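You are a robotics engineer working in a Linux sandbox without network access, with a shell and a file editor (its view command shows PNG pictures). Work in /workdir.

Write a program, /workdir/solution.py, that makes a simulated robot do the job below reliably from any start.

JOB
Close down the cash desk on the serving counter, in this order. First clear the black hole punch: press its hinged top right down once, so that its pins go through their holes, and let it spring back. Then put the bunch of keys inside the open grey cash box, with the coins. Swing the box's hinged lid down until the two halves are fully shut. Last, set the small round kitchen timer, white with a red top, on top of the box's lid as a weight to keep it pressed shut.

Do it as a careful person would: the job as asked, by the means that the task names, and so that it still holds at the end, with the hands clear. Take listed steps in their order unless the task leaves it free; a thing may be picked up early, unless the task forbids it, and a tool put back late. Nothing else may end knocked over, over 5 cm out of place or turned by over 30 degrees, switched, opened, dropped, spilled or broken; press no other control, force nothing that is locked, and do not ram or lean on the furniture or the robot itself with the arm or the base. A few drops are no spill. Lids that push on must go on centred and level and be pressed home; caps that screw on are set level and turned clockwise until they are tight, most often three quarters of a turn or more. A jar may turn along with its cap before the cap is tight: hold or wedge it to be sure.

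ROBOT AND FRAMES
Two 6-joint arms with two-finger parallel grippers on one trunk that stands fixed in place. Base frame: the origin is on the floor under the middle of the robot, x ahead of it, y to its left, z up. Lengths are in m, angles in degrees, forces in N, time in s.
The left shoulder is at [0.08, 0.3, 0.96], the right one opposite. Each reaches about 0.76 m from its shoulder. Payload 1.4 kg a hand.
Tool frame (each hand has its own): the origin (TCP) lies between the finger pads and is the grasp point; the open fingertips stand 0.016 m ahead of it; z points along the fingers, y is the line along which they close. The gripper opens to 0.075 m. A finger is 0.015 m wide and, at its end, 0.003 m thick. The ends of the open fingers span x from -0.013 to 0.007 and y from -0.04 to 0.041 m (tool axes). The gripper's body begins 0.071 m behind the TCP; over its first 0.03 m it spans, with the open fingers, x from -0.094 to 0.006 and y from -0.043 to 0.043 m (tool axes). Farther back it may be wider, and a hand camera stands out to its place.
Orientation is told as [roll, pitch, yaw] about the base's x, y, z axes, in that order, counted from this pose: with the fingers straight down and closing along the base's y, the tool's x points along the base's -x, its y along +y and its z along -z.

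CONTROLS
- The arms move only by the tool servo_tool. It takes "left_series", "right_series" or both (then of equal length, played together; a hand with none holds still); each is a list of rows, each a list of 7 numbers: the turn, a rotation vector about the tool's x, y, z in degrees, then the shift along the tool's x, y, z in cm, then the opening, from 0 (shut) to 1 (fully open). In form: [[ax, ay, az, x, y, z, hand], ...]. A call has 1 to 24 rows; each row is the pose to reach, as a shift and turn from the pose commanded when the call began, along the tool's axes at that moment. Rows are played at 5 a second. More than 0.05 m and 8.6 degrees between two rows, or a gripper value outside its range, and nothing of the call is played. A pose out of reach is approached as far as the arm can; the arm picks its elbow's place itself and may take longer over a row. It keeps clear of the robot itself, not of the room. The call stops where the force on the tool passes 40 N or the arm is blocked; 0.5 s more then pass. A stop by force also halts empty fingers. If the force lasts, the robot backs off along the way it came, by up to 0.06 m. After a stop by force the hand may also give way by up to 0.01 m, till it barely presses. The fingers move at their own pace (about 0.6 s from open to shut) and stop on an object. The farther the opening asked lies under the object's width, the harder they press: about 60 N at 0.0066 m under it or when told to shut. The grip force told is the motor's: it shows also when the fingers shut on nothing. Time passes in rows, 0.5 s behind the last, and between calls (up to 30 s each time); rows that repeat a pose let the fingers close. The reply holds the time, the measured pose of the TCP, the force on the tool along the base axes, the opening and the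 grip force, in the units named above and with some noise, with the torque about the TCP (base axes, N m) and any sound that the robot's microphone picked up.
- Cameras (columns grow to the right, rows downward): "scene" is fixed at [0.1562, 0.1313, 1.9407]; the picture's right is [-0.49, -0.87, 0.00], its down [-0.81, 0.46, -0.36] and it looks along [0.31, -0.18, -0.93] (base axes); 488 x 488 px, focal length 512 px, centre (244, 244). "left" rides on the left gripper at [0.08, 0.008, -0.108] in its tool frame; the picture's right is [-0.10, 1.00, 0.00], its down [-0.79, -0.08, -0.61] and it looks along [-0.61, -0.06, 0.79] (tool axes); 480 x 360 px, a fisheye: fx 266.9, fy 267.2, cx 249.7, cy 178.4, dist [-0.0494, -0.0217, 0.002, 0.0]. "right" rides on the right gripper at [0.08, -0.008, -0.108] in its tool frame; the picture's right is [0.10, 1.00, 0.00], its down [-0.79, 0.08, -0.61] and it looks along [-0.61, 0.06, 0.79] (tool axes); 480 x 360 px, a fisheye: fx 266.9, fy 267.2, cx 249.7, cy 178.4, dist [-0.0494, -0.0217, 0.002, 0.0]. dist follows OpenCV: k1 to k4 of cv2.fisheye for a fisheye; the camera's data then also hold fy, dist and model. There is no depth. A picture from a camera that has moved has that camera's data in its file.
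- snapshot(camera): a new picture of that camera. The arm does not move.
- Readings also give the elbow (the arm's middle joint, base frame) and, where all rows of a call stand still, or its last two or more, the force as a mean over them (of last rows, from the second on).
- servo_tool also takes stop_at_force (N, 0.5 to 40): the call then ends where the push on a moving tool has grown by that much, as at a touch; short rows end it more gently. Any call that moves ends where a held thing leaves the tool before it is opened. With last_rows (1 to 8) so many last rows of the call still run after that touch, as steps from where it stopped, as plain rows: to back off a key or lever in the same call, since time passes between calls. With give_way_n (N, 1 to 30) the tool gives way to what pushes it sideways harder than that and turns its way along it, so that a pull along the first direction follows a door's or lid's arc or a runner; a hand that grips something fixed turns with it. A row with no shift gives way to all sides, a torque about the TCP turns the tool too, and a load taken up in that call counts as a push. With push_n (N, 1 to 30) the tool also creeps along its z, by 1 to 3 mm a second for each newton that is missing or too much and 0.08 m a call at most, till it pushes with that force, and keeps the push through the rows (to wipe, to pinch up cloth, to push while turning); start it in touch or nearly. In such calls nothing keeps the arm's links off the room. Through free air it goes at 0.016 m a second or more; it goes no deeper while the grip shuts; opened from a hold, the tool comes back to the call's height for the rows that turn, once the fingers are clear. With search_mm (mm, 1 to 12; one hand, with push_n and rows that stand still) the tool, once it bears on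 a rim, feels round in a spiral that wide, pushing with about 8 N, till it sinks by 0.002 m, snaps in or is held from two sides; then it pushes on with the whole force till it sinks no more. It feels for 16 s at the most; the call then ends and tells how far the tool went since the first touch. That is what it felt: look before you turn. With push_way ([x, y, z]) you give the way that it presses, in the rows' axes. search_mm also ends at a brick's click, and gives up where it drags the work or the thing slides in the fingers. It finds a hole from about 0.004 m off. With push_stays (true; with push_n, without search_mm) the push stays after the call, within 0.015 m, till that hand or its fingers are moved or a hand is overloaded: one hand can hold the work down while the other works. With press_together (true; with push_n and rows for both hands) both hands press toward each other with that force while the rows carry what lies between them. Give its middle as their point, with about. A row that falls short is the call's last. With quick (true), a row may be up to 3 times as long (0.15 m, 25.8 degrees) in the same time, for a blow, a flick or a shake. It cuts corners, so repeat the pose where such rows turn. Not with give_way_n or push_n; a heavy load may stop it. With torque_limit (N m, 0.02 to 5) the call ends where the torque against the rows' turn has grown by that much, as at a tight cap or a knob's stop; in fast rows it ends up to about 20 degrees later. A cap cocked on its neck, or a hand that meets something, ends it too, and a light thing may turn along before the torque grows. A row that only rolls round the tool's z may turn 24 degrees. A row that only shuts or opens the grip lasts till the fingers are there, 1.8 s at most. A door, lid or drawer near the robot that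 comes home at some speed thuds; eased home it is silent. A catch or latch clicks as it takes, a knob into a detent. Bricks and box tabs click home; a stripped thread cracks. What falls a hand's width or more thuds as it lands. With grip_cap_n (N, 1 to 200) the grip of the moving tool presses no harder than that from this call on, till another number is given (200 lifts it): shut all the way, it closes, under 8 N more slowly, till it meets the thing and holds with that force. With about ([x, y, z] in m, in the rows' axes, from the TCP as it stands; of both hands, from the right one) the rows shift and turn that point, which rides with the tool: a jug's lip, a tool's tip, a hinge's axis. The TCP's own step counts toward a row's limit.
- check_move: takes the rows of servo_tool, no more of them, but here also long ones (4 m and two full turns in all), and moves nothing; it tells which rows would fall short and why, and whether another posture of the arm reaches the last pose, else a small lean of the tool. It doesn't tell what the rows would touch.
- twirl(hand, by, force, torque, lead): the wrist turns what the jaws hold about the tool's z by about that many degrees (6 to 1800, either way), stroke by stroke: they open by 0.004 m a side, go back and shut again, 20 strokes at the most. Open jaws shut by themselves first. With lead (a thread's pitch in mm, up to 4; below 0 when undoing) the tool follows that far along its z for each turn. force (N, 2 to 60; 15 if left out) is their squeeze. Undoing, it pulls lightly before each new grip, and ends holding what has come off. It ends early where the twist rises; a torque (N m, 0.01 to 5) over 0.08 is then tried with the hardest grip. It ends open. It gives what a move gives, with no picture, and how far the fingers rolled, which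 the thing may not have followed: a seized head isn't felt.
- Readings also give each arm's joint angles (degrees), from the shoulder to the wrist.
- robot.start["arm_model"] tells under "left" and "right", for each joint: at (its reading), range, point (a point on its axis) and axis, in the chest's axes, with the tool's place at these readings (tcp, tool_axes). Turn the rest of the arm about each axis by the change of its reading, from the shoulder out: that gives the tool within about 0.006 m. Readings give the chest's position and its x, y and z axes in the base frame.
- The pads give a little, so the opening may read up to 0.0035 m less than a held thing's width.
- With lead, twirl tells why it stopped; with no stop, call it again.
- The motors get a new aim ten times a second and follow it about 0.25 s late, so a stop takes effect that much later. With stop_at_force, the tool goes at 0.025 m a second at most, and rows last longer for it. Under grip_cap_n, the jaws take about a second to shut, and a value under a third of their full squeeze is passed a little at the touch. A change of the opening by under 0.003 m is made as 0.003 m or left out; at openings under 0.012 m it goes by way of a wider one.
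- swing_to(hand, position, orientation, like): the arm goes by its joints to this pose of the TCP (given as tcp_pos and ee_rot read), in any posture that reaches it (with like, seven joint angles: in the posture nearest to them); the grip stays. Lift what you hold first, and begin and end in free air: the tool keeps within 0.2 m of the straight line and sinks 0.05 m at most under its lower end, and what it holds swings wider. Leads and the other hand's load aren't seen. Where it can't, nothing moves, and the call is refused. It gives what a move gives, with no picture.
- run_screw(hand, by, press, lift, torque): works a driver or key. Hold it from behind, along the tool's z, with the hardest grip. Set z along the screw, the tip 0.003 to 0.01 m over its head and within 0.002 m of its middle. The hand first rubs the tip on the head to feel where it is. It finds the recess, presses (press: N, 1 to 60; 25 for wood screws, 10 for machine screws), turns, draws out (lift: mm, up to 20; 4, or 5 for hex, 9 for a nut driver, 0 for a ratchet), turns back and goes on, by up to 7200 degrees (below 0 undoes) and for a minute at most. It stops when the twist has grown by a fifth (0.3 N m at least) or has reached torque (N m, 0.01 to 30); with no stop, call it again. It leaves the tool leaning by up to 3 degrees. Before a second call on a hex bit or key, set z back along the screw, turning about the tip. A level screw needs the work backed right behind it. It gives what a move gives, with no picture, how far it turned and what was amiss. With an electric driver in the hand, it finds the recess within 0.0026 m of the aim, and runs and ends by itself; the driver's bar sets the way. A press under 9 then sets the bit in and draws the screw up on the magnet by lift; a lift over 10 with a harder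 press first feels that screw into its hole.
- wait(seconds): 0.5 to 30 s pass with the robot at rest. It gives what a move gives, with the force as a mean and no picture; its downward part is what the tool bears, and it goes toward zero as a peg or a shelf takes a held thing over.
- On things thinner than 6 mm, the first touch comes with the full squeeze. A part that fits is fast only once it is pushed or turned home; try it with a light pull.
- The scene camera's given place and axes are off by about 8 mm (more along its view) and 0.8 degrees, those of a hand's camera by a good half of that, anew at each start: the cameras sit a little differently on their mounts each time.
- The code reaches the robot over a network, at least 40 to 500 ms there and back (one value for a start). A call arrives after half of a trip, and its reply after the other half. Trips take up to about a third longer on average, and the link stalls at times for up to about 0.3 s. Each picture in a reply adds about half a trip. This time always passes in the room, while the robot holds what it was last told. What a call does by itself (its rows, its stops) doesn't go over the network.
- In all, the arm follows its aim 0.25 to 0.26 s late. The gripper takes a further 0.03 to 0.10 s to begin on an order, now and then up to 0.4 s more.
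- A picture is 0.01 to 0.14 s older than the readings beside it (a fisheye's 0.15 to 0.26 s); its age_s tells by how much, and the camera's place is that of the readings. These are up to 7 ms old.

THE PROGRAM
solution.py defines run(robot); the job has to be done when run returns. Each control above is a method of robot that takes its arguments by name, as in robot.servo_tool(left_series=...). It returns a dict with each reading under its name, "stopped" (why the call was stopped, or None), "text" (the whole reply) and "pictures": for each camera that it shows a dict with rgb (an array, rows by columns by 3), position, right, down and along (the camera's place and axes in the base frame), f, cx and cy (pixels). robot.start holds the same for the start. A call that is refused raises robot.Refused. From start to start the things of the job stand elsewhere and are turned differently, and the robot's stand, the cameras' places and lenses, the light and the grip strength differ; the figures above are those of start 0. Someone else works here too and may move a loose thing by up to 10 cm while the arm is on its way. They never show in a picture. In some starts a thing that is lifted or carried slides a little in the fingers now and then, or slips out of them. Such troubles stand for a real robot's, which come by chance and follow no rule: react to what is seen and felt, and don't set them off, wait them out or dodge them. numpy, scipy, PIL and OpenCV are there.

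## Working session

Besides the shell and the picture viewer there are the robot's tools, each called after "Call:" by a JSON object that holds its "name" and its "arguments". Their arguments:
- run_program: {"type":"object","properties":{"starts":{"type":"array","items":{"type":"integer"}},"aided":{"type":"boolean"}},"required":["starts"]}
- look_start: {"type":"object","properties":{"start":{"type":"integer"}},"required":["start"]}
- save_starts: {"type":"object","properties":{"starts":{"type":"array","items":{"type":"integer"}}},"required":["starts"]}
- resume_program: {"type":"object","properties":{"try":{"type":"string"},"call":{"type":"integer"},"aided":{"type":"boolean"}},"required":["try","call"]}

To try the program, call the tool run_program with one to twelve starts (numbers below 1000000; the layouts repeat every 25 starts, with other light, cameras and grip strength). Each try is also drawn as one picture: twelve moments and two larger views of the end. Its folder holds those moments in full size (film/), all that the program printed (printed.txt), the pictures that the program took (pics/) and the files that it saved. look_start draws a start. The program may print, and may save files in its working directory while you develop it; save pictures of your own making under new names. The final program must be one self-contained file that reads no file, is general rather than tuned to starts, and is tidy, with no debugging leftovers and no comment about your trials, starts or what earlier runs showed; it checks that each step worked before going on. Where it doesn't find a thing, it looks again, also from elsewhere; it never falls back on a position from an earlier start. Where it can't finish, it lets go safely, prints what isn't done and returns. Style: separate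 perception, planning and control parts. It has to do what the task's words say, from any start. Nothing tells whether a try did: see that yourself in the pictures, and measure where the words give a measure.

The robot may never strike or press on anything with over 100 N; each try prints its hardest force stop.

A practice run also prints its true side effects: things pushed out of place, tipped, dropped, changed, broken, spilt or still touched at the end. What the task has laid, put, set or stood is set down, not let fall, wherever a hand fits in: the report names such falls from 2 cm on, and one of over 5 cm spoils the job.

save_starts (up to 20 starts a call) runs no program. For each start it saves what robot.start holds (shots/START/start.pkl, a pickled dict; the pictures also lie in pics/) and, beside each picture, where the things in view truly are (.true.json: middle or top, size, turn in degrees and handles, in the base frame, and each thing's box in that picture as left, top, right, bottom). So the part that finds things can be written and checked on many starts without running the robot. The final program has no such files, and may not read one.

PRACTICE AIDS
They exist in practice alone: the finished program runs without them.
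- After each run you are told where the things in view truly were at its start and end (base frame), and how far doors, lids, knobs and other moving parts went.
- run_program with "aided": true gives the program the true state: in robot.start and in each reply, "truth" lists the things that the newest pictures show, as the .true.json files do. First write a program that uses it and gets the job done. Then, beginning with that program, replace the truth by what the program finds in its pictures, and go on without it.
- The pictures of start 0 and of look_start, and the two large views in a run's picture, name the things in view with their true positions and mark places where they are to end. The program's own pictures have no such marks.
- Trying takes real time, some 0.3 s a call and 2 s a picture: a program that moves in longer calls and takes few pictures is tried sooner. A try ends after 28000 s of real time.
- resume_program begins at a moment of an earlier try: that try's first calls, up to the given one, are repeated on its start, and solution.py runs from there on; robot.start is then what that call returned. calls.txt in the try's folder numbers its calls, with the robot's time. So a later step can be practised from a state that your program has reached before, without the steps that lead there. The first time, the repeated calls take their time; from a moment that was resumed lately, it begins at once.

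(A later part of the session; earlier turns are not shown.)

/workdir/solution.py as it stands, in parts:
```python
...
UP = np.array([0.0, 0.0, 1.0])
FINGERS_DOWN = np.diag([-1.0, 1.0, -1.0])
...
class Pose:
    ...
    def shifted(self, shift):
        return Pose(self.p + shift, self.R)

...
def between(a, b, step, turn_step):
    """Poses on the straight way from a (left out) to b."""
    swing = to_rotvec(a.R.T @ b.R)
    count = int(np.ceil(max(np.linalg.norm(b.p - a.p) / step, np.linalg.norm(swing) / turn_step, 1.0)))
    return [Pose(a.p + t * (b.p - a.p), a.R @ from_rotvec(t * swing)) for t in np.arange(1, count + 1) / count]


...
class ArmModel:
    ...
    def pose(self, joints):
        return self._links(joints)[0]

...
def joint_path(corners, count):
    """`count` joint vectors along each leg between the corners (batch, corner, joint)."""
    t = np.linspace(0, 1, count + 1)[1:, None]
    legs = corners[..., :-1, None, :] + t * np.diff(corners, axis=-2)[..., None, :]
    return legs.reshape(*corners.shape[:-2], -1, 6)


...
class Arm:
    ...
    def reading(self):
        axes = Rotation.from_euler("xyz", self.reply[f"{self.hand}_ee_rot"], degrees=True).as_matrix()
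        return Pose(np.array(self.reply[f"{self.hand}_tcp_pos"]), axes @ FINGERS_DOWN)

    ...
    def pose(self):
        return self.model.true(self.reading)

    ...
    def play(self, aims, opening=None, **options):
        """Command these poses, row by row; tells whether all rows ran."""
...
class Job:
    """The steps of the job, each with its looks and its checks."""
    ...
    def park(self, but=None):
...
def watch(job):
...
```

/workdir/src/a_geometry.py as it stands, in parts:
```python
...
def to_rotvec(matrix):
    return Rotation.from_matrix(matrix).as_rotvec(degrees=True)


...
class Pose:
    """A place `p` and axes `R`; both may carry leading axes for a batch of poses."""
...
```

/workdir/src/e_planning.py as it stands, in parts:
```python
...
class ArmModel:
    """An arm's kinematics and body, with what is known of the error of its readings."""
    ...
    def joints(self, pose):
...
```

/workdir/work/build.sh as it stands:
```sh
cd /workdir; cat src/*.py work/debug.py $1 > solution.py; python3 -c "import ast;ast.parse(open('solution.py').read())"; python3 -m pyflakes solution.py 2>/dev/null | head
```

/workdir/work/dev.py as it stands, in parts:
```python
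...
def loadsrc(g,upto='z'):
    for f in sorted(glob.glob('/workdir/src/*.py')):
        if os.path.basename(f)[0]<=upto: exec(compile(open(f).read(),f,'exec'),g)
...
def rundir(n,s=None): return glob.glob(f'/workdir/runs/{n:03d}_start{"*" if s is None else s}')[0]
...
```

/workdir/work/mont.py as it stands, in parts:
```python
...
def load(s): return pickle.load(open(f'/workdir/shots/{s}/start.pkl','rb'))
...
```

Call:
{"name": "run_program", "arguments": {"starts": [0,3,14,16,9,2]}}

```text
start 0: the program ran to its end; ended at 315 s after 149 calls; force stops 0; side effects: none; picture: runs/014_start0/film.png
truly, at the start (base frame, m): hole punch lever middle [0.51, 0.26, 0.938], turned to -0.0 degrees (shut 0.0, open 16.0); bunch of keys middle [0.481, -0.286, 0.883], turned 82.0 degrees; cash box top [0.507, -0.05, 0.884], turned -93.0 degrees; cash box lid middle [0.637, -0.056, 1.014], turned to 105.0 degrees (shut 0.0, open 105.0); kitchen timer middle [0.489, 0.132, 0.897], turned -92.0 degrees; hole punch middle [0.52, 0.26, 0.899], turned -90.0 degrees; coin middle [0.484, -0.126, 0.885], turned -109.0 degrees; dial middle [0.489, 0.132, 0.928], turned to 0.0 degrees (shut 0.0, open 355.0); coin middle [0.483, -0.076, 0.885], turned -69.0 degrees; coin middle [0.534, -0.124, 0.885], turned 91.0 degrees; coin middle [0.533, -0.074, 0.885], turned 131.0 degrees; cash box middle [0.507, -0.05, 0.906], turned -93.0 degrees; coin middle [0.481, -0.026, 0.885], turned -29.0 degrees; coin middle [0.48, 0.024, 0.885], turned 11.0 degrees; card reader cancel key middle [0.64, -0.411, 0.905], slid to -0.0 (shut 0.0, open 0.002); coin middle [0.53, 0.026, 0.885], turned -149.0 degrees
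truly, at the end (base frame, m): hole punch lever middle [0.51, 0.26, 0.938], turned to -0.0 degrees (shut 0.0, open 16.0); cash box lid middle [0.502, -0.053, 0.956], turned to -0.0 degrees (shut 0.0, open 105.0); kitchen timer middle [0.468, -0.05, 0.98], turned -91.0 degrees; hole punch middle [0.52, 0.26, 0.899], turned -90.0 degrees; card reader enter key middle [0.635, -0.443, 0.905], slid to -0.0 (shut 0.0, open 0.002); card reader cancel key middle [0.64, -0.411, 0.905], slid to -0.0 (shut 0.0, open 0.002); dial middle [0.468, -0.05, 1.01], turned to 0.1 degrees (shut 0.0, open 355.0); card reader five key middle [0.669, -0.433, 0.911], slid to -0.0 (shut 0.0, open 0.002)
truly, parts that move: hole punch lever turns from 0 (shut) to 16 (open) degrees: -0 at the start, -0 to 16 on the way, -0 at the end; cash box lid turns from 0 (shut) to 105 (open) degrees: 105 at the start, -0 to 105 on the way, -0 at the end; dial turns from 0 (shut) to 355 (open) degrees: 0 at the start, 0 to 0.1 on the way, 0.1 at the end; card reader cancel key slides from 0 (shut) to 2 (open) mm: -0 at the start, -0 to -0 on the way, -0 at the end; card reader enter key slides from 0 (shut) to 2 (open) mm: -0 at the start, -0 to -0 on the way, -0 at the end; coffee machine switch turns from -7 (shut) to 7 (open) degrees: -7 at the start, -7 to -7 on the way, -7 at the end; card reader five key slides from 0 (shut) to 2 (open) mm: -0 at the start, -0 to -0 on the way, -0 at the end; coffee machine lid turns from 0 (shut) to 100 (open) degrees: -0 at the start, -0 to -0 on the way, -0 at the end
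[34] heard: thud
stow_keys: the fingers have not got the right hold
[105] heard: click
The cash desk is closed down.

start 3: the program ran to its end; ended at 301 s after 138 calls; force stops 0; side effects: none; picture: runs/014_start3/film.png
truly, at the start (base frame, m): hole punch lever middle [0.51, 0.16, 0.938], turned to -0.0 degrees (shut 0.0, open 16.0); bunch of keys middle [0.532, -0.506, 0.883], turned -152.0 degrees; cash box top [0.522, -0.209, 0.884], turned -176.0 degrees; cash box lid middle [0.532, -0.339, 1.014], turned to 105.0 degrees (shut 0.0, open 105.0); kitchen timer middle [0.559, 0.036, 0.897], turned 26.0 degrees; coin middle [0.444, -0.195, 0.885], turned 168.0 degrees; coin middle [0.501, -0.237, 0.885], turned 48.0 degrees; coin middle [0.494, -0.188, 0.885], turned -152.0 degrees; cash box middle [0.522, -0.209, 0.906], turned -176.0 degrees; coin middle [0.55, -0.23, 0.885], turned 88.0 degrees; coin middle [0.543, -0.181, 0.885], turned -112.0 degrees; hole punch middle [0.52, 0.16, 0.899], turned -90.0 degrees; coin middle [0.6, -0.223, 0.885], turned 128.0 degrees; coin middle [0.593, -0.174, 0.885], turned -72.0 degrees; desk bell middle [0.57, 0.52, 0.911], turned 90.0 degrees; guest pager middle [0.67, 0.25, 0.89], turned -90.0 degrees
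truly, at the end (base frame, m): hole punch lever middle [0.51, 0.16, 0.938], turned to -0.0 degrees (shut 0.0, open 16.0); cash box lid middle [0.522, -0.207, 0.956], turned to -0.0 degrees (shut 0.0, open 105.0); kitchen timer middle [0.52, -0.17, 0.98], turned 65.0 degrees; coin middle [0.451, -0.244, 0.885], turned 8.0 degrees; coin middle [0.501, -0.237, 0.885], turned 48.0 degrees; dial middle [0.52, -0.17, 1.01], turned to 0.0 degrees (shut 0.0, open 355.0); cash box middle [0.522, -0.209, 0.906], turned -176.0 degrees; desk bell middle [0.57, 0.52, 0.911], turned 90.0 degrees; coin middle [0.55, -0.23, 0.885], turned 88.0 degrees; hole punch middle [0.52, 0.16, 0.899], turned -90.0 degrees; card reader cancel key middle [0.64, -0.511, 0.905], slid to -0.0 (shut 0.0, open 0.002); coin middle [0.6, -0.223, 0.885], turned 128.0 degrees; card reader enter key middle [0.635, -0.543, 0.905], slid to -0.0 (shut 0.0, open 0.002)
truly, parts that move: hole punch lever turns from 0 (shut) to 16 (open) degrees: -0 at the start, -0 to 16 on the way, -0 at the end; cash box lid turns from 0 (shut) to 105 (open) degrees: 105 at the start, -0 to 105 on the way, -0 at the end; dial turns from 0 (shut) to 355 (open) degrees: 0 at the start, 0 to 0 on the way, 0 at the end; card reader cancel key slides from 0 (shut) to 2 (open) mm: -0 at the start, -0 to -0 on the way, -0 at the end; card reader enter key slides from 0 (shut) to 2 (open) mm: -0 at the start, -0 to -0 on the way, -0 at the end; butter lid turns from 0 (shut) to 95 (open) degrees: -0 at the start, -0 to -0 on the way, -0 at the end; pager one key slides from 0 (shut) to 4 (open) mm: -0 at the start, -0 to -0 on the way, -0 at the end; pager four key slides from 0 (shut) to 4 (open) mm: -0 at the start, -0 to -0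 on the way, -0 at the end
[40] heard: thud
[94] heard: click
The cash desk is closed down.

start 14: the program ran to its end; ended at 452 s after 112 calls; force stops 0; side effects: none; picture: runs/014_start14/film.png
truly, at the start (base frame, m): hole punch lever middle [0.51, 0.21, 0.938], turned to -0.0 degrees (shut 0.0, open 16.0); bunch of keys middle [0.599, -0.328, 0.883], turned 54.0 degrees; cash box top [0.528, -0.107, 0.884], turned 96.0 degrees; cash box lid middle [0.399, -0.121, 1.014], turned to 105.0 degrees (shut 0.0, open 105.0); kitchen timer middle [0.453, 0.093, 0.897], turned -64.0 degrees; hole punch middle [0.52, 0.21, 0.899], turned -90.0 degrees; coin middle [0.517, -0.185, 0.885], turned 40.0 degrees; dial middle [0.453, 0.093, 0.928], turned to 0.0 degrees (shut 0.0, open 355.0); coin middle [0.508, -0.136, 0.885], turned 0.0 degrees; coin middle [0.566, -0.176, 0.885], turned -160.0 degrees; coin middle [0.499, -0.087, 0.885], turned -40.0 degrees; cash box middle [0.528, -0.107, 0.906], turned 96.0 degrees; coin middle [0.557, -0.127, 0.885], turned 160.0 degrees; coin middle [0.49, -0.038, 0.885], turned -80.0 degrees; coin middle [0.548, -0.078, 0.885], turned 120.0 degrees; coin middle [0.539, -0.029, 0.885], turned 80.0 degrees
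truly, at the end (base frame, m): hole punch lever middle [0.51, 0.21, 0.938], turned to -0.0 degrees (shut 0.0, open 16.0); bunch of keys middle [0.599, -0.328, 0.883], turned 54.0 degrees; cash box top [0.528, -0.107, 0.884], turned 96.0 degrees; cash box lid middle [0.399, -0.121, 1.014], turned to 105.0 degrees (shut 0.0, open 105.0); kitchen timer middle [0.453, 0.093, 0.897], turned -64.0 degrees; hole punch middle [0.52, 0.21, 0.899], turned -90.0 degrees; coin middle [0.516, -0.185, 0.885], turned 40.0 degrees; desk bell middle [0.57, 0.57, 0.911], turned 90.0 degrees; dial middle [0.453, 0.093, 0.928], turned to 0.0 degrees (shut 0.0, open 355.0); coin middle [0.508, -0.136, 0.885], turned 0.0 degrees; coin middle [0.566, -0.177, 0.885], turned -160.0 degrees; card reader cancel key middle [0.64, -0.461, 0.905], slid to -0.0 (shut 0.0, open 0.002); card reader enter key middle [0.635, -0.493, 0.905], slid to -0.0 (shut 0.0, open 0.002); coin middle [0.499, -0.087, 0.885], turned -40.0 degrees; cash box middle [0.528, -0.107, 0.906], turned 96.0 degrees; coin middle [0.557, -0.127, 0.885], turned 160.0 degrees
truly, parts that move: hole punch lever turns from 0 (shut) to 16 (open) degrees: -0 at the start, -0 to 16 on the way, -0 at the end; cash box lid turns from 0 (shut) to 105 (open) degrees: 105 at the start, 105 to 105 on the way, 105 at the end; dial turns from 0 (shut) to 355 (open) degrees: 0 at the start, 0 to 0 on the way, 0 at the end; card reader cancel key slides from 0 (shut) to 2 (open) mm: -0 at the start, -0 to -0 on the way, -0 at the end; card reader enter key slides from 0 (shut) to 2 (open) mm: -0 at the start, -0 to -0 on the way, -0 at the end; coffee machine switch turns from -7 (shut) to 7 (open) degrees: -7 at the start, -7 to -7 on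 the way, -7 at the end; card reader five key slides from 0 (shut) to 2 (open) mm: -0 at the start, -0 to -0 on the way, -0 at the end; butter lid turns from 0 (shut) to 95 (open) degrees: -0 at the start, -0 to -0 on the way, -0 at the end
[46] heard: thud
stow_keys: the right hand met something on its way
stow_keys: the right hand met something on its way
stow_keys: the right hand met something on its way
stow_keys: the right hand met something on its way
stow_keys: the right hand met something on its way
stow_keys: the right hand met something on its way
Not done: putting the keys in the box; swinging the lid down; pressing the lid home; setting the timer on the lid.

start 16: the program ran to its end; ended at 372 s after 148 calls; force stops 0; side effects: none; picture: runs/014_start16/film.png
truly, at the start (base frame, m): hole punch lever middle [0.51, 0.21, 0.938], turned to -0.0 degrees (shut 0.0, open 16.0); bunch of keys middle [0.459, -0.344, 0.883], turned 88.0 degrees; cash box top [0.55, -0.1, 0.884], turned -94.0 degrees; cash box lid middle [0.68, -0.109, 1.014], turned to 105.0 degrees (shut 0.0, open 105.0); kitchen timer middle [0.554, 0.093, 0.897], turned -119.0 degrees; hole punch middle [0.52, 0.21, 0.899], turned -90.0 degrees; coin middle [0.525, -0.175, 0.885], turned -110.0 degrees; coin middle [0.525, -0.125, 0.885], turned -70.0 degrees; coin middle [0.575, -0.175, 0.885], turned 90.0 degrees; coin middle [0.525, -0.075, 0.885], turned -30.0 degrees; cash box middle [0.55, -0.1, 0.906], turned -94.0 degrees; coin middle [0.575, -0.125, 0.885], turned 130.0 degrees; dial middle [0.554, 0.093, 0.928], turned to 0.0 degrees (shut 0.0, open 355.0); coin middle [0.575, -0.075, 0.885], turned 170.0 degrees; coin middle [0.525, -0.025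, 0.885], turned 10.0 degrees; guest pager middle [0.67, 0.3, 0.89], turned -90.0 degrees
truly, at the end (base frame, m): hole punch lever middle [0.51, 0.21, 0.938], turned to -0.0 degrees (shut 0.0, open 16.0); bunch of keys middle [0.539, -0.097, 0.888], turned 179.0 degrees; cash box lid middle [0.547, -0.101, 0.956], turned to -0.0 degrees (shut 0.0, open 105.0); kitchen timer middle [0.506, -0.066, 0.98], turned -120.0 degrees; hole punch middle [0.52, 0.21, 0.899], turned -90.0 degrees; card reader enter key middle [0.635, -0.493, 0.905], slid to -0.0 (shut 0.0, open 0.002); card reader cancel key middle [0.64, -0.461, 0.905], slid to -0.0 (shut 0.0, open 0.002); dial middle [0.506, -0.066, 1.01], turned to 0.2 degrees (shut 0.0, open 355.0)
truly, parts that move: hole punch lever turns from 0 (shut) to 16 (open) degrees: -0 at the start, -0 to 16 on the way, -0 at the end; cash box lid turns from 0 (shut) to 105 (open) degrees: 105 at the start, -0 to 105 on the way, -0 at the end; dial turns from 0 (shut) to 355 (open) degrees: 0 at the start, 0 to 0.2 on the way, 0.2 at the end; card reader cancel key slides from 0 (shut) to 2 (open) mm: -0 at the start, -0 to -0 on the way, -0 at the end; card reader enter key slides from 0 (shut) to 2 (open) mm: -0 at the start, -0 to -0 on the way, -0 at the end; pager three key slides from 0 (shut) to 4 (open) mm: -0 at the start, -0 to -0 on the way, -0 at the end; pager two key slides from 0 (shut) to 4 (open) mm: -0 at the start, -0 to -0 on the way, -0 at the end; pager one key slides from 0 (shut) to 4 (open) mm: -0 at the start, -0 to -0 on the way, -0 at the end
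[41] heard: thud
stow_keys: the keys have moved
[102] heard: click
The cash desk is closed down.

start 9: the program ran to its end; ended at 331 s after 145 calls; force stops 0; side effects: kitchen timer is still touched; kitchen timer/top is still touched; picture: runs/014_start9/film.png
truly, at the start (base frame, m): hole punch lever middle [0.56, 0.26, 0.938], turned to -0.0 degrees (shut 0.0, open 16.0); bunch of keys middle [0.539, -0.358, 0.883], turned 136.0 degrees; cash box top [0.579, -0.064, 0.884], turned 62.0 degrees; cash box lid middle [0.465, -0.002, 1.014], turned to 105.0 degrees (shut 0.0, open 105.0); kitchen timer middle [0.574, 0.136, 0.897], turned -11.0 degrees; hole punch middle [0.57, 0.26, 0.899], turned -90.0 degrees; coin middle [0.525, -0.122, 0.885], turned 6.0 degrees; coin middle [0.571, -0.143, 0.885], turned 166.0 degrees; dial middle [0.574, 0.136, 0.928], turned to 0.0 degrees (shut 0.0, open 355.0); coin middle [0.546, -0.076, 0.885], turned -34.0 degrees; coin middle [0.591, -0.097, 0.885], turned 126.0 degrees; cash box middle [0.579, -0.064, 0.906], turned 62.0 degrees; card reader cancel key middle [0.69, -0.411, 0.905], slid to -0.0 (shut 0.0, open 0.002); coin middle [0.567, -0.031, 0.885], turned -75.0 degrees; card reader enter key middle [0.685, -0.443, 0.905], slid to -0.0 (shut 0.0, open 0.002); guest pager middle [0.72, 0.35, 0.89], turned -90.0 degrees
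truly, at the end (base frame, m): hole punch lever middle [0.56, 0.26, 0.938], turned to -0.0 degrees (shut 0.0, open 16.0); cash box lid middle [0.581, -0.065, 0.956], turned to -0.0 degrees (shut 0.0, open 105.0); kitchen timer middle [0.568, 0.15, 0.922], turned -9.0 degrees; dial middle [0.568, 0.15, 0.953], turned to -0.0 degrees (shut 0.0, open 355.0); hole punch middle [0.571, 0.26, 0.899], turned -90.0 degrees; guest pager middle [0.72, 0.21, 0.89], turned -90.0 degrees; cash box middle [0.579, -0.064, 0.906], turned 62.0 degrees; guest pager middle [0.72, 0.35, 0.89], turned -90.0 degrees; pager call key middle [0.892, 0.147, 0.936], slid to -0.0 (shut 0.0, open 0.004); pager nine key middle [0.892, 0.147, 0.962], slid to -0.0 (shut 0.0, open 0.004); pager zero key middle [0.892, 0.175, 0.936], slid to -0.0 (shut 0.0, open 0.004); pager eight key middle [0.892, 0.175, 0.962], slid to -0.0 (shut 0.0, open 0.004); pager six key middle [0.892, 0.147, 0.988], slid to -0.0 (shut 0.0, open 0.004); pager clear key middle [0.892, 0.203, 0.936], slid to -0.0 (shut 0.0, open 0.004); pager five key middle [0.892, 0.175, 0.988], slid to -0.0 (shut 0.0, open 0.004); pager seven key middle [0.892, 0.203, 0.962], slid to -0.0 (shut 0.0, open 0.004)
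truly, parts that move: hole punch lever turns from 0 (shut) to 16 (open) degrees: -0 at the start, -0 to 16 on the way, -0 at the end; cash box lid turns from 0 (shut) to 105 (open) degrees: 105 at the start, -0 to 105 on the way, -0 at the end; dial turns from 0 (shut) to 355 (open) degrees: 0 at the start, 0 to 0 on the way, -0 at the end; card reader cancel key slides from 0 (shut) to 2 (open) mm: -0 at the start, -0 to -0 on the way, -0 at the end; card reader enter key slides from 0 (shut) to 2 (open) mm: -0 at the start, -0 to -0 on the way, -0 at the end; card reader five key slides from 0 (shut) to 2 (open) mm: -0 at the start, -0 to -0 on the way, -0 at the end; coffee machine switch turns from -7 (shut) to 7 (open) degrees: -7 at the start, -7 to -7 on the way, -7 at the end; butter lid turns from 0 (shut) to 95 (open) degrees: -0 at the start, -0 to -0 on the way, -0 at the end
[40] heard: thud
stow_keys: the keys have moved
[106] heard: click
weight_lid: the left hand met something on its way
weight_lid: the left hand met something on its way
weight_lid: the left hand met something on its way
weight_lid: the left hand met something on its way
weight_lid: the left hand met something on its way
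weight_lid: the left hand met something on its way
weight_lid: the left hand met something on its way
Not done: setting the timer on the lid.

start 2: the program ran to its end; ended at 465 s after 128 calls; force stops 0; side effects: none; picture: runs/014_start2/film.png
truly, at the start (base frame, m): hole punch lever middle [0.56, 0.26, 0.938], turned to -0.0 degrees (shut 0.0, open 16.0); bunch of keys middle [0.496, -0.31, 0.883], turned -96.0 degrees; cash box top [0.544, -0.105, 0.884], turned 101.0 degrees; cash box lid middle [0.416, -0.13, 1.014], turned to 105.0 degrees (shut 0.0, open 105.0); kitchen timer middle [0.568, 0.128, 0.897], turned -108.0 degrees; hole punch middle [0.57, 0.26, 0.899], turned -90.0 degrees; dial middle [0.568, 0.128, 0.928], turned to 0.0 degrees (shut 0.0, open 355.0); coin middle [0.54, -0.184, 0.885], turned 45.0 degrees; coin middle [0.526, -0.136, 0.885], turned 5.0 degrees; coin middle [0.513, -0.087, 0.885], turned -35.0 degrees; cash box middle [0.544, -0.105, 0.906], turned 101.0 degrees; coin middle [0.588, -0.171, 0.885], turned -155.0 degrees; coin middle [0.575, -0.123, 0.885], turned 165.0 degrees; coin middle [0.5, -0.039, 0.885], turned -75.0 degrees; guest pager middle [0.72, 0.35, 0.89], turned -90.0 degrees; guest pager middle [0.72, 0.21, 0.89], turned -90.0 degrees
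truly, at the end (base frame, m): hole punch lever middle [0.561, 0.26, 0.938], turned to -0.0 degrees (shut 0.0, open 16.0); bunch of keys middle [0.496, -0.31, 0.883], turned -96.0 degrees; cash box top [0.544, -0.105, 0.884], turned 101.0 degrees; cash box lid middle [0.416, -0.13, 1.014], turned to 105.0 degrees (shut 0.0, open 105.0); kitchen timer middle [0.568, 0.128, 0.897], turned -108.0 degrees; coin middle [0.54, -0.184, 0.885], turned 45.0 degrees; hole punch middle [0.571, 0.26, 0.899], turned -90.0 degrees; coin middle [0.526, -0.136, 0.885], turned 5.0 degrees; coin middle [0.588, -0.171, 0.885], turned -155.0 degrees; coin middle [0.513, -0.087, 0.885], turned -35.0 degrees; card reader enter key middle [0.685, -0.443, 0.905], slid to -0.0 (shut 0.0, open 0.002)
truly, parts that move: hole punch lever turns from 0 (shut) to 16 (open) degrees: -0 at the start, -0 to 16 on the way, -0 at the end; cash box lid turns from 0 (shut) to 105 (open) degrees: 105 at the start, 105 to 105 on the way, 105 at the end; dial turns from 0 (shut) to 355 (open) degrees: 0 at the start, 0 to 0 on the way, 0 at the end; card reader cancel key slides from 0 (shut) to 2 (open) mm: -0 at the start, -0 to -0 on the way, -0 at the end; card reader enter key slides from 0 (shut) to 2 (open) mm: -0 at the start, -0 to -0 on the way, -0 at the end; coffee machine switch turns from -7 (shut) to 7 (open) degrees: -7 at the start, -7 to -7 on the way, -7 at the end; card reader five key slides from 0 (shut) to 2 (open) mm: -0 at the start, -0 to -0 on the way, -0 at the end; butter lid turns from 0 (shut) to 95 (open) degrees: -0 at the start, -0 to -0 on the way, -0 at the end
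get_ready: the right camera does not find the box where it was
[82] heard: thud
stow_keys: the right hand met something on its way
stow_keys: the hand does not see the keys as expected
stow_keys: the hand does not see the keys as expected
stow_keys: the hand does not see the keys as expected
stow_keys: the hand does not see the keys as expected
stow_keys: the hand does not see the keys as expected
Not done: putting the keys in the box; swinging the lid down; pressing the lid home; setting the timer on the lid.
```

```bash
cd /workdir; grep -v sink runs/014_start14/log.txt | head -60; echo ------; grep -v sink runs/014_start2/log.txt | head -100
```

```text
[0]   STEP get_ready
[3]   see box [ 527.6 -130.5  869.8] 95.8 match 0.59 share 1.00
[3]   lid 105
[3]   see timer [450.7  72.4 880. ] 0.0 match 0.58 share 1.00
[3]   see keys [ 598. -357.  880.] 54.3 match 0.46 share 1.00
[3]   see punch [518.2 190.5 880. ] -1.5 match 0.47 share 1.00
[6]   cal left match 0.44 share 0.99 misfit 0.3 [ 518.5 -113.2] [-0.2  0.8  0.3  3.1  0.9  1.7]
[9]   cal left match 0.55 share 0.95 misfit 0.5 [ 517.3 -112.4] [-0.3  0.8  0.2  3.4  0.8  1.8]
[11]   cal left match 0.49 share 0.88 misfit 0.4 [ 516.9 -111.9] [-0.2  0.8  0.2  3.6  0.7  1.7]
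[16]   cal right match 0.42 share 0.92 misfit 1.2 [ 530.7 -105. ] [-0.2 -4.1  1.  -4.9 -0.8  0.5]
[19]   cal right match 0.47 share 0.93 misfit 10.9 [ 529.9 -100.2] [ 0.5 -0.4  0.  -2.7  0.2 -1.6]
[22]   cal right match 0.41 share 0.91 misfit 1.6 [ 532.4 -106.5] [ 0.4 -3.7  1.2 -6.1 -2.4 -0.2]
[25]   cal right match 0.37 share 0.95 misfit 8.4 [ 533.4 -105.1] [-0.  -3.4  1.6 -5.9 -1.1 -0.2]
[29]   cal right match 0.49 share 0.91 misfit 2.4 [ 533.7 -105.9] [ 0.6 -3.1  1.3 -7.1 -2.7 -0.1]
[29]   STEP clear_punch
[29]   plan punch left cost 0.8 [-11.8  27.8  74.8  60.8  -0.6  -1.5]
[35]   see punch [525.3 209.2 879.7] -0.3 match 0.57 share 1.00
[46] heard: thud
[48]   STEP stow_keys
[48]   plan keys right cost 9.0 [ 0.8 50.3 50.6 67.3 11.  85.6]
[53]   see keys [ 622.7 -336.2  879.5] 57.0 match 0.44 share 1.00
[53]   plan keys right cost 11.2 [-5.2 50.7 51.6 61.  28.2 78.2]
[55]   see keys [ 620.9 -342.1  882.3] 56.8 match 0.47 share 1.00
[56]   TROUBLE the right hand met something on its way
[59]   see box [ 534.2 -106.1  878.2] 96.1 match 0.60 share 1.00
[59]   lid 105
[59]   see timer [455.5  96.4 880. ] -0.0 match 0.57 share 1.00
[59]   see keys [ 605.4 -331.8  880. ] 54.1 match 0.46 share 1.00
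[59]   see punch [522.2 214.8 880. ] -1.2 match 0.48 share 1.00
[59]   plan keys right cost 9.0 [ 0.9 50.4 50.4 67.3 10.8 85. ]
[62]   see keys [ 618.7 -336.9  885.1] 56.8 match 0.46 share 1.00
[62]   plan keys right cost 10.8 [-6.  51.7 49.6 64.7 30.5 84. ]
[64]   see keys [ 621.4 -342.2  882.8] 56.3 match 0.49 share 1.00
[65]   TROUBLE the right hand met something on its way
[68]   see box [ 534.1 -106.2  878.2] 96.1 match 0.60 share 1.00
[68]   lid 105
[68]   see timer [455.5  96.4 880. ] -0.0 match 0.57 share 1.00
[68]   see keys [ 605.6 -332.   880. ] 54.3 match 0.46 share 1.00
[68]   see punch [522.2 214.9 880. ] -0.9 match 0.47 share 1.00
[68]   plan keys right cost 9.0 [-2.1 48.8 53.4 64.4 20.1 83.1]
[71]   see keys [ 622.7 -336.6  879.8] 57.1 match 0.48 share 1.00
[71]   plan keys right cost 11.2 [-5.2 50.8 51.5 61.1 28.3 78.4]
[73]   see keys [ 619.7 -341.5  884.5] 56.5 match 0.49 share 1.00
[74]   TROUBLE the right hand met something on its way
[77]   see box [ 534.1 -106.1  878. ] 96.1 match 0.60 share 1.00
[77]   lid 105
[77]   see timer [455.6  96.5 880. ] 0.0 match 0.54 share 1.00
[77]   see keys [ 605.4 -332.   880. ] 54.6 match 0.46 share 1.00
[77]   see punch [522.2 215.  880. ] -1.1 match 0.47 share 1.00
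[77]   plan keys right cost 9.0 [ 0.8 50.3 50.6 67.3 11.  85.6]
[81]   see keys [ 618.7 -336.3  884.4] 57.5 match 0.52 share 1.00
[81]   plan keys right cost 10.7 [ -1.3  51.8  48.4  64.4 -11.6 -75.2]
[85]   see keys [ 615.6 -340.4  881.9] 54.9 match 0.49 share 1.00
[86]   TROUBLE the right hand met something on its way
[90]   see box [ 533.9 -106.2  878.3] 96.1 match 0.60 share 1.00
[90]   lid 105
[90]   see timer [455.5  96.4 880. ] -0.0 match 0.56 share 1.00
[90]   see keys [ 605.5 -331.9  880. ] 54.3 match 0.46 share 1.00
[90]   see punch [522.4 215.  880. ] -1.7 match 0.47 share 1.00
[90]   plan keys right cost 9.0 [-2.1 48.8 53.4 64.4 20.1 83.1]
------
[0]   STEP get_ready
[3]   see box [557.4 -98.5 871.4] 101.2 match 0.58 share 1.00
[3]   lid 105
[3]   see timer [581.3 136.8 880. ] 0.0 match 0.70 share 1.00
[3]   see keys [ 509.4 -303.5  880. ] -93.8 match 0.47 share 1.00
[3]   see punch [583.  270.3 880. ] -0.9 match 0.42 share 1.00
[6]   cal left match 0.46 share 0.98 misfit 0.2 [553.5 -99.1] [ 0.3 -0.4 -0.4 -0.6  2.1 -0.2]
[9]   cal left match 0.54 share 0.95 misfit 0.7 [553.5 -97.8] [ 0.2 -0.5 -0.1 -0.8  2.  -0.3]
[11]   cal left match 0.51 share 0.91 misfit 1.1 [553.4 -97. ] [ 0.2 -0.5  0.  -0.9  2.  -0.4]
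[16]   cal right match 0.43 share 0.93 misfit 1.1 [560.8 -98.3] [ 0.3 -0.9  0.3 -4.2 -1.3  2.1]
[19]   cal right match 0.41 share 0.94 misfit 6.9 [559.6 -94.2] [ 0.   1.6 -1.9 -1.9  0.5  0.3]
[22]   cal right match 0.58 share 0.78 misfit 6.2 [556.3 -97.7] [ 0.1  0.1 -0.4 -2.   0.1  0.7]
[24]   cal right match 0.48 share 0.82 misfit 7.5 [554.5 -98.9] [ 0.7  0.  -0.8 -1.1 -0.5 -0.4]
[27]   cal right match 0.36 share 1.00 misfit 7.2 [ 554.1 -100.2] [ 0.8 -0.8 -1.  -1.5 -1.   0. ]
[30]   cal right match 0.37 share 0.79 misfit 1.7 [563.7 -96.7] [ 0.1 -0.5  0.3 -5.6 -0.7  1.7]
[30]   TROUBLE the right camera does not find the box where it was
[34]   see box [558.4 -98.4 876.8] 101.3 match 0.59 share 1.00
[34]   lid 105
[34]   see timer [581.4 136.7 880. ] -0.0 match 0.70 share 1.00
[34]   see keys [ 509.5 -303.6  880. ] -94.2 match 0.47 share 1.00
[34]   see punch [583.  270.5 880. ] -0.5 match 0.42 share 1.00
[36]   see box [558.3 -98.4 876.9] 101.3 match 0.59 share 1.00
[36]   lid 105
[36]   see timer [581.3 136.7 880. ] 0.0 match 0.69 share 1.00
[36]   see keys [ 509.4 -303.5  880. ] -93.9 match 0.47 share 1.00
[36]   see punch [582.9 270.4 880. ] -1.6 match 0.42 share 1.00
[40]   cal left match 0.47 share 1.00 misfit 0.2 [556.1 -97.9] [ 0.2 -0.  -0.3 -1.8  2.  -0.3]
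[42]   cal left match 0.53 share 0.97 misfit 0.5 [555.6 -97.7] [ 0.2 -0.  -0.3 -1.6  2.  -0.2]
[45]   cal left match 0.55 share 0.83 misfit 0.8 [555.9 -97.5] [ 0.1 -0.  -0.3 -1.6  2.3 -0.1]
[51]   cal right match 0.51 share 0.89 misfit 0.8 [551.2 -98.2] [-0.   0.4 -0.5 -0.4  1.1 -0.7]
[54]   cal right match 0.49 share 0.91 misfit 0.8 [550.6 -99.5] [-0.3 -0.4  0.5 -0.5  1.3 -0.1]
[57]   cal right match 0.54 share 0.68 misfit 2.0 [549.6 -99.5] [-0.4 -1.3  0.5  0.4  1.4  0. ]
[57]   STEP clear_punch
[57]   plan punch left cost 1.4 [-3.3 35.3 65.7 60.  -2.4  0. ]
[62]   see punch [574.7 265.8 880.8] 0.1 match 0.60 share 1.00
[82] heard: thud
[83]   STEP stow_keys
[83]   plan keys right cost 5.1 [ -5.9  37.7  74.1  66.1  20.8 110.5]
[88]   see keys [ 496.8 -301.7  885.4] -93.1 match 0.42 share 0.70
[89]   TROUBLE the right hand met something on its way
[93]   see box [549.8 -99.5 877.2] 101.1 match 0.59 share 1.00
[93]   lid 105
[93]   see timer [573.2 135.5 880. ] -0.0 match 0.69 share 1.00
[93]   see keys [ 500.2 -304.5  880. ] -93.9 match 0.47 share 1.00
[93]   see punch [576.6 269.  880. ] -1.2 match 0.42 share 1.00
[93]   plan keys right cost 5.1 [ -5.9  37.7  74.   66.2  20.8 110.7]
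[96]   see keys [ 451.7 -352.6  879.6] 95.1 match 0.21 share 1.00
[96]   TROUBLE the hand does not see the keys as expected
[100]   see box [549.7 -99.6 876.8] 101.1 match 0.59 share 1.00
[100]   lid 105
[100]   see timer [573.2 135.5 880. ] -0.0 match 0.70 share 1.00
[100]   see keys [ 500.2 -304.5  880. ] -93.9 match 0.47 share 1.00
[100]   see punch [576.4 269.2 880. ] -1.2 match 0.42 share 1.00
[100]   plan keys right cost 5.1 [ -5.9  37.8  74.   66.2  20.8 110.7]
[103]   see keys [ 457.1 -369.5  881.1] 124.3 match 0.24 share 1.00
[103]   TROUBLE the hand does not see the keys as expected
[107]   see box [549.7 -99.4 877.5] 101.1 match 0.59 share 1.00
[107]   lid 105
[107]   see timer [573.2 135.5 880. ] 0.0 match 0.70 share 1.00
[107]   see keys [ 500.2 -304.5  880. ] -93.9 match 0.47 share 1.00
[107]   see punch [576.5 269.1 880. ] -1.2 match 0.42 share 1.00
[107]   plan keys right cost 5.1 [ -5.9  37.7  74.   66.2  20.8 110.6]
[110]   see keys [ 381.3 -415.4  879.9] 79.0 match 0.21 share 0.49
[110]   TROUBLE the hand does not see the keys as expected
[114]   see box [549.7 -99.5 877. ] 101.2 match 0.59 share 1.00
[114]   lid 105
[114]   see timer [573.2 135.5 880. ] 0.0 match 0.69 share 1.00
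[114]   see keys [ 500.2 -304.5  880. ] -93.9 match 0.47 share 1.00
[114]   see punch [576.2 269.3 880. ] -0.6 match 0.42 share 1.00
[114]   plan keys right cost 5.1 [ -5.9  37.7  74.   66.2  20.8 110.6]
[117]   see keys [ 451.7 -354.1  879.4] 95.6 match 0.19 share 1.00
[117]   TROUBLE the hand does not see the keys as expected
[121]   see box [549.6 -99.4 877.4] 101.1 match 0.59 share 1.00
[121]   lid 105
[121]   see timer [573.2 135.5 880. ] 0.0 match 0.70 share 1.00
[121]   see keys [ 500.2 -304.4  880. ] -93.8 match 0.47 share 1.00
[121]   see punch [576.4 269.2 880. ] -1.2 match 0.42 share 1.00
[121]   plan keys right cost 5.2 [ -5.9  37.8  74.   66.3  20.8 110.8]
[124]   see keys [454.9 -73.1 880.3] -43.1 match 0.21 share 1.00
[124]   TROUBLE the hand does not see the keys as expected
[128]   see box [549.6 -99.4 877.6] 101.1 match 0.59 share 1.00
[128]   lid 105
[128]   see timer [573.2 135.5 880. ] 0.0 match 0.69 share 1.00
[128]   see keys [ 500.2 -304.5  880. ] -94.0 match 0.47 share 1.00
[128]   see punch [576.3 269.2 880. ] -1.2 match 0.42 share 1.00
```

```bash
cd /workdir; grep -v sink runs/014_start9/log.txt | tail -50; cat > work/t_moves.py <<'E'
from dev import *
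loadsrc(globals())
np.set_printoptions(precision=1, suppress=True, linewidth=200)
n,s,a,b=map(int,sys.argv[1:5])
for m in pickle.load(open(rundir(n,s)+'/moves.pkl','rb')):
    if a<=m['n']<=b:
        aim=Pose(*m['aims'][-1]); r=Pose(*m['read'])
        print(m['n'],m['hand'][0],len(m['aims']),'aim',1000*aim.p,'lag',1000*(r.p-aim.p),'rot',to_rotvec(r.R@aim.R.T),f"F {m['force']:.0f} w {1000*m['width']:.1f}",'J',np.array(m['joints']).round().astype(int),'aimJ',ArmModel(m['hand']).joints(aim).round().astype(int))
E
cd work; python3 t_moves.py 14 14 48 62; python3 t_moves.py 14 9 118 130
```

```text
[42]   STEP stow_keys
[42]   plan keys right cost 0.9 [-8.6 33.8 79.5 45.5 -0.1 -1.6]
[47]   see keys [ 541.4 -365.1  878. ] 137.9 match 0.44 share 1.00
[50]   see keys [ 545.9 -312.7  877.3] 133.2 match 0.44 share 0.93
[50]   TROUBLE the keys have moved
[54]   see box [581.4 -72.4 878.1] 61.8 match 0.63 share 1.00
[54]   lid 105
[54]   see timer [574.5 128.8 880. ] -0.0 match 0.70 share 1.00
[54]   see keys [ 548.5 -317.4  880. ] 134.1 match 0.43 share 1.00
[54]   see punch [569.8 253.5 880. ] -0.3 match 0.46 share 1.00
[54]   plan keys right cost 0.9 [ -1.7  33.8  79.5  45.9  -3.4 -10.7]
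[57]   see keys [ 546.8 -314.5  877.6] 134.7 match 0.44 share 1.00
[63]   see keys [ 550.9 -314.9  877. ] 134.2 match 0.42 share 1.00
[72]   grip 0.0074
[76]   see box [583.1 -67.7 879.2] 62.2 match 0.48 share 0.76
[86]   release 0.0074 [1.6 1.2 1.2]
[90]   see keys [ 560.3 -103.9  885. ] -165.8 match 0.42 share 1.00
[90]   STEP swing_lid
[90]   plan box right cost 3.3 [-13.2  23.  115.3 -33.5  62.3 -45.5]
[94]   see box [598.  -72.3 889.1] 60.2 match 0.33 share 0.65
[95]   see box [580.9 -72.4 880. ] 61.8 match 0.62 share 1.00
[100]    lid [-4.1  1.9 -0.5] 7.519 
[102]    lid [ 1.6 -4.2 -3. ] 2.5 
[104]    lid [ -7.4   0.9 -20.2] 9.805 
[106] heard: click
[106]    lid [ 2.8  1.7 -5.4] 5.949 heard: click
[110]   see box [580.5 -72.9 882. ] 61.7 match 0.56 share 1.00
[110]   lid 0
[110]   see timer [574.5 128.9 880. ] -0.0 match 0.71 share 1.00
[110]   see punch [569.8 253.6 880. ] -0.2 match 0.46 share 1.00
[110]   STEP latch_lid
[110]   STEP weight_lid
[110]   plan timer left cost 5.4 [-22.5  31.5  82.5  22.6  21.9  21.9]
[114]   see timer [578.4 124.5 881.9] -0.0 match 0.46 share 1.00
[117]   see timer [579.  126.7 881.4] -0.0 match 0.50 share 1.00
[120]   see timer [577.8 126.2 881.6] -0.0 match 0.45 share 0.92
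[120]   miss [ 1.2 -0.1  1.2]
[122]   grip 0.0608
[125]   held [27.3 -0.3 20.3] [-0.6  1.6] 0.0608 [ -5.6   1.2 -20.2]
[125]   see timer [575.  124.8 905.1] -0.4 match 0.54 share 0.54
[128]   see box [573.7 -77.1 882.4] 61.6 match 0.57 share 0.55
[129]   held [27.8 -1.4 20.3] [2.7 1.6] 0.0608 [ 8.  28.9 -4.7]
[129]   see timer [ 550.2  -23.8 1014.5] -40.7 match 0.51 share 0.56
[130]   TROUBLE the left hand met something on its way
[134]   TROUBLE the left hand met something on its way
[136]   TROUBLE the left hand met something on its way
[139]   TROUBLE the left hand met something on its way
[141]   TROUBLE the left hand met something on its way
[143]   TROUBLE the left hand met something on its way
[145]   TROUBLE the left hand met something on its way
48 l 17 aim [ 472.4  208.4 1023. ] lag [-0.5  1.8 -2.4] rot [ 0.3 -0.   0.1] F 6 w 0.0 J [12 29  0 58 75 90  0] aimJ [-12  29  58  76   0   0]
50 l 35 aim [ 226.9  427.7 1026. ] lag [ 1.2 -0.5  1. ] rot [ 0.1  0.1 -0.1] F 3 w 74.7 J [-37 -20   0 110  71  85 -19] aimJ [ 38 -21 111  71  -5 -19]
52 r 41 aim [ 573.8 -306.6  966.7] lag [12.4 -1.5 36.4] rot [-9.9 -8.   2.4] F 7 w 61.9 J [  4  46   0  37  78  89 -88] aimJ [ 0 53 30 85 11 86]
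54 r 10 aim [ 588.1 -317.9  964.4] lag [13.7  3.5 41.4] rot [-10.2  -8.5   3.4] F 6 w 61.9 J [ -3  46   0  36  73  70 -83] aimJ [-7 51 36 77 29 80]
56 r 4 aim [ 584.  -321.4  940. ] lag [14.7  2.  44.3] rot [-12.3  -9.7   3.6] F 3 w 61.9 J [ -5  57   0  19  85  65 -82] aimJ [-9 66 14 92 36 79]
58 r 42 aim [ 233.3 -399.7 1049.3] lag [ 7.5 -1.2 -2.4] rot [-11.7 -10.    4.1] F 3 w 75.0 J [-27 -21   0 106  75  90 -12] aimJ [-32 -10  97  87   6  11]
61 r 44 aim [ 573.9 -306.3  966.7] lag [ 6.8  2.1 39.1] rot [-12.   -9.9   2.6] F 5 w 61.9 J [  5  41   0  47  71  92 -87] aimJ [ 0 53 30 85 11 86]
118 l 4 aim [566.6 132.4 929.1] lag [-4.5  0.5  0.7] rot [0.6 0.  0.3] F 7 w 74.9 J [ 24  30   0  87  20 114  23] aimJ [-24  31  87  19  23  23]
119 l 4 aim [582.8 134.6 914.7] lag [-3.9  0.4  1.1] rot [0.3 0.2 0.4] F 6 w 74.9 J [ 23  34   0  84  18 112  22] aimJ [-22  34  84  18  21  22]
121 l 6 aim [582.8 134.6 914.7] lag [-0.8 -0.6  2.8] rot [-0.  -0.2  0.4] F 5 w 61.1 J [ 22  34   0  84  18 112  22] aimJ [-22  34  84  18  21  22]
122 l 2 aim [582.8 134.6 914.7] lag [-0.8 -0.7  2.9] rot [-0.1 -0.2  0.3] F 2 w 60.8 J [ 22  34   0  84  18 112  22] aimJ [-22  34  84  18  21  22]
123 l 4 aim [580.1 135.5 939.5] lag [ -7.4   2.2 -18.7] rot [1.  2.7 0.1] F 5 w 60.8 J [ 22  34   0  81  24 112  22] aimJ [-22  33  81  23  22  22]
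124 l 4 aim [585.7 133.  962. ] lag [ -5.6   1.2 -20.2] rot [ 0.9  2.9 -0.2] F 7 w 60.8 J [ 22  34   0  78  25 112  22] aimJ [-23  32  79  24  22  22]
126 l 15 aim [ 569.    13.3 1064.2] lag [ -3.1   3.7 -10.8] rot [0.9 1.8 0.8] F 8 w 60.8 J [31 44  0 36 53 95  0] aimJ [-31  44  36  52   4  -1]
127 l 8 aim [ 550.6  -46.8 1056. ] lag [ 8.  28.9 -4.7] rot [2.  0.3 4.3] F 4 w 60.8 J [33 55  0 16 63 92 -1] aimJ [-35  56  14  62  -1  -1]
130 l 4 aim [ 543.   -61.7 1037.5] lag [  7.9  29.1 -20.9] rot [3.4 1.5 4.2] F 14 w 60.8 J [34 44  0 44 45 89 -2] aimJ [-36  45  40  45  -4  -2]
```

```bash
cd /workdir; ls runs/014_start14; sed -n 48,58p runs/014_start14/calls.txt | cut -c1-600; sed -n 124,130p runs/014_start9/calls.txt | cut -c1-600; cd work; python3 t_moves.py 14 14 12 30;  python3 t_moves.py 14 2 12 30; python3 t_moves.py 14 2 83 90
```

```text
calls.txt
film
film.png
log.txt
moves.pkl
pics
printed.txt
solution.py
views.pkl
48 145.8 s servo_tool
49 154.5 s servo_tool
50 157.5 s servo_tool
51 163.2 s servo_tool
52 167.3 s servo_tool
53 167.6 s snapshot
54 176.3 s servo_tool
55 176.6 s snapshot
56 180.2 s servo_tool
57 185.8 s servo_tool
58 190.1 s servo_tool
124 295.0 s servo_tool
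125 295.2 s snapshot
126 299.7 s servo_tool
127 301.4 s servo_tool
128 301.6 s snapshot
129 303.4 s snapshot
130 305.6 s servo_tool
13 l 31 aim [ 239.3  434.  1028.1] lag [3.5 1.6 0.4] rot [ 0.  -0.1 -0.4] F 2 w 75.0 J [-37 -17   0 108  70  85 -18] aimJ [ 37 -18 108  71  -5 -18]
14 r 24 aim [ 385.4 -269.1 1179.3] lag [-3.2 -2.7 -2.5] rot [ 0.   0.6 -0.7] F 2 w 75.0 J [  4 -13   0  81  71  73 -88] aimJ [  4 -13  81  71  17  89]
15 r 10 aim [ 401.5 -174.9 1203.2] lag [-1.3 -0.5 -0.5] rot [ 0.4  0.  -0.1] F 1 w 75.0 J [  20   -7    0   73   73   77 -111] aimJ [ 20  -6  72  73  13 112]
17 r 22 aim [ 481.6 -311.7 1164.7] lag [-0.1  1.5  1.3] rot [-0.7 -0.6  0.3] F 8 w 75.0 J [-13  20   0  46  83  47 -72] aimJ [-13  20  46  83  44  72]
18 r 11 aim [ 472.3 -342.2 1060.2] lag [ 4.  13.8 27. ] rot [-10.7  -8.7   3.2] F 2 w 75.0 J [-20  28   0  54  87  33 -68] aimJ [-24  35  53  94  64  68]
20 r 14 aim [ 520.4 -306.4 1136.1] lag [-9.  26.2 17.1] rot [-9.3 -6.8  2.7] F 4 w 75.0 J [  1  19   0  50  76  71 -86] aimJ [-6 30 34 87 29 85]
21 r 15 aim [ 432.9 -194.9 1193.4] lag [-19.6  30.5 -13.3] rot [-9.8 -7.6  3.5] F 4 w 75.0 J [ 33   9   0  56  83 103 -78] aimJ [ 21  26  22 103   2  79]
23 r 24 aim [ 399.3 -374.2 1180.9] lag [-12.2  27.6  14.9] rot [-10.1  -7.3   3.4] F 4 w 75.0 J [ -2 -10   0  76  66  91 -43] aimJ [-13   0  64  76  10  41]
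24 r 20 aim [ 375.6 -340.4 1033.1] lag [ 8.9  1.  13.6] rot [-10.6  -8.2   3. ] F 2 w 75.0 J [-29   3   0  98  63  33 -38] aimJ [-32   8  98  69  62  36]
26 r 14 aim [ 453.3 -362.2 1165.1] lag [-10.9  27.4  14. ] rot [-9.1 -6.7  2.9] F 2 w 75.0 J [-12  -8   0  82  55  62 -72] aimJ [-19   1  74  62  36  70]
28 r 25 aim [ 436.1 -161.  1188.8] lag [-23.   26.8 -15.6] rot [-9.2 -8.   2.9] F 4 w 75.0 J [ 36   5   0  65  76 100 -95] aimJ [24 17 41 91  5 96]
30 r 13 aim [ 381.1 -249.9 1155.9] lag [-11.2  21.7  -7.5] rot [-10.   -7.9   3.3] F 1 w 75.0 J [ 30  -9   0  85  70 110 -61] aimJ [18 -3 71 80 -5 62]
13 l 30 aim [ 230.1  412.9 1022.3] lag [3.1 0.9 0.8] rot [-0.2 -0.3 -0.4] F 3 w 74.9 J [-35 -16   0 108  75  84 -15] aimJ [ 35 -17 108  76  -6 -15]
14 r 20 aim [ 398.  -325.1 1149.1] lag [-1.8 -1.  -1.9] rot [ 0.1  0.3 -0.3] F 8 w 74.9 J [ -4  -8   0  81  70  78 -72] aimJ [-4 -8 80 70 12 72]
15 r 16 aim [ 433.2 -150.  1203.2] lag [-1.4 -1.5 -0. ] rot [ 0.1  0.1 -0.4] F 4 w 74.9 J [  22    1    0   65   72   77 -111] aimJ [ 22   2  64  73  13 112]
17 r 17 aim [ 527.7 -330.4 1170.1] lag [-2.1 -0.   0.4] rot [-0.7 -0.1  0.2] F 7 w 74.9 J [ -8  17   0  53  70  62 -96] aimJ [-9 18 52 70 28 95]
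18 r 14 aim [ 496.8 -322.2 1054.5] lag [0.1 0.1 1.2] rot [-0.8 -0.5  0.2] F 2 w 74.9 J [-20  36   0  53  84  27 -61] aimJ [-21  36  54  84  64  61]
20 r 15 aim [ 527.9 -298.8 1165.6] lag [ 0.9 -0.5 -1.8] rot [ 0.5  0.5 -0.4] F 2 w 74.9 J [ -4  31   0  28  88  63 -92] aimJ [-4 30 29 88 26 93]
21 r 14 aim [ 449.  -181.9 1186.9] lag [ 36.7 -37.6 -16.7] rot [ 4.9  0.3 -0.1] F 7 w 74.9 J [ 12  23   0  37  87  78 -84] aimJ [22 22 33 93  3 78]
23 r 12 aim [ 470.8 -214.9 1176.3] lag [ 34.8 -36.8 -19.4] rot [ 4.4  0.5 -0.5] F 0 w 74.9 J [  -3   19    0   51   81   53 -115] aimJ [  5  13  54  82  30 110]
25 r 13 aim [ 517.7 -323.  1139.2] lag [ 34.5 -31.2 -28.2] rot [5.1 0.4 0.2] F 1 w 74.9 J [-16  23   0  59  62  46 -85] aimJ [-11  14  64  63  37  84]
26 r 19 aim [ 399.5 -322.5 1017.2] lag [ 34.1 -24.  -28.2] rot [4.6 0.4 0.1] F 5 w 74.9 J [-29  20   0  94  56  26 -29] aimJ [-27   8 102  56  59  27]
28 r 20 aim [ 506.7 -307.9 1165.9] lag [ 34.6 -36.6 -32.1] rot [ 5.7  0.9 -0.2] F 3 w 74.9 J [-14  22   0  54  62  54 -56] aimJ [-7 14 57 65 28 56]
29 r 18 aim [ 452.4 -146.5 1184. ] lag [ 34.9 -37.7 -12.5] rot [ 5.   0.3 -0.5] F 6 w 74.9 J [ 16  16   0  50  78  76 -99] aimJ [25 15 47 83  4 94]
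83 l 24 aim [ 513.7  261.9 1013.3] lag [ 1.2  1.5 -8.5] rot [0.2 0.9 0.2] F 1 w 0.0 J [ 4 37  0 49 75 89  2] aimJ [-4 36 49 75 -2  2]
85 l 34 aim [ 231.9  412.  1023.4] lag [ 0.4  1.3 -0.8] rot [ 0.4  0.2 -0. ] F 4 w 74.9 J [-35 -16   0 108  76  84 -14] aimJ [ 35 -16 108  76  -6 -15]
87 r 33 aim [ 513.2 -336.3  957. ] lag [ 33.1 -20.6 -20.9] rot [ 4.5 -0.3 -0.9] F 8 w 61.9 J [ -11   50    0   43   87   65 -115] aimJ [ -7  38  59  82  21 112]
89 r 4 aim [ 492.3 -322.7  954.8] lag [ 33.8 -19.  -28.1] rot [ 5.5  0.3 -0.2] F 7 w 61.9 J [  -8   42    0   58   80   67 -115] aimJ [ -4  31  69  77  17 111]
90 r 8 aim [ 524.  -357.9  971.1] lag [ 16.    0.4 -30.6] rot [ 1.5 -0.8 -0.2] F 9 w 61.9 J [ -11   48    0   44   88   66 -117] aimJ [-11  46  41  94  23 117]
```

```bash
cd /workdir; cp solution.py work/keep_014.py; cat > work/x_short.py <<'E'


def run(robot):
    job = Job(robot); watch(job)
    arm = job.arms["right"]; m = arm.model
    job.park()
    def go(j):
        a = m.joints(arm.aim)
        aims = [arm.aim]
        for p in m.pose(joint_path(np.array([a, j], float), 12)): aims += between(aims[-1], p, 0.03, 7)
        arm.play(aims[1:] + aims[-1:])
        print("ASK", j, "\n", arm.reply["text"][:900]); print({k: v for k, v in arm.reply.items() if k not in ("text", "pictures") and not k.startswith("left")})
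        print("lag", 1000 * arm.lag, to_rotvec(arm.reading.R @ arm.aim.R.T))
    go([0, 0, 50, 86, 0, 0])
    go([0, 0, 50, 96, 0, 0])
    go([0, 0, 50, 70, 0, 0])
    e = Rotation.from_matrix(arm.aim.R @ FINGERS_DOWN).as_euler("xyz", degrees=True)
    arm.reply = robot.swing_to(hand="right", position=arm.aim.p.tolist(), orientation=e.tolist(), like=arm.reply["right_joint angles"])
    print(arm.reply["text"]); print("lag", 1000 * arm.lag, to_rotvec(arm.reading.R @ arm.aim.R.T))
    go([0, 10, 24, 60, 0, 0])
    go([0, 10, 18, 60, 0, 0])
    arm.play([arm.aim.shifted(0.02 * UP)] * 3); print(arm.reply["text"][:700]); print("lag", 1000 * arm.lag)
    arm.play([arm.aim.shifted(-0.04 * UP)] * 3); print("lag", 1000 * arm.lag)
E
sh work/build.sh work/x_short.py
```

```text
(no output)
```

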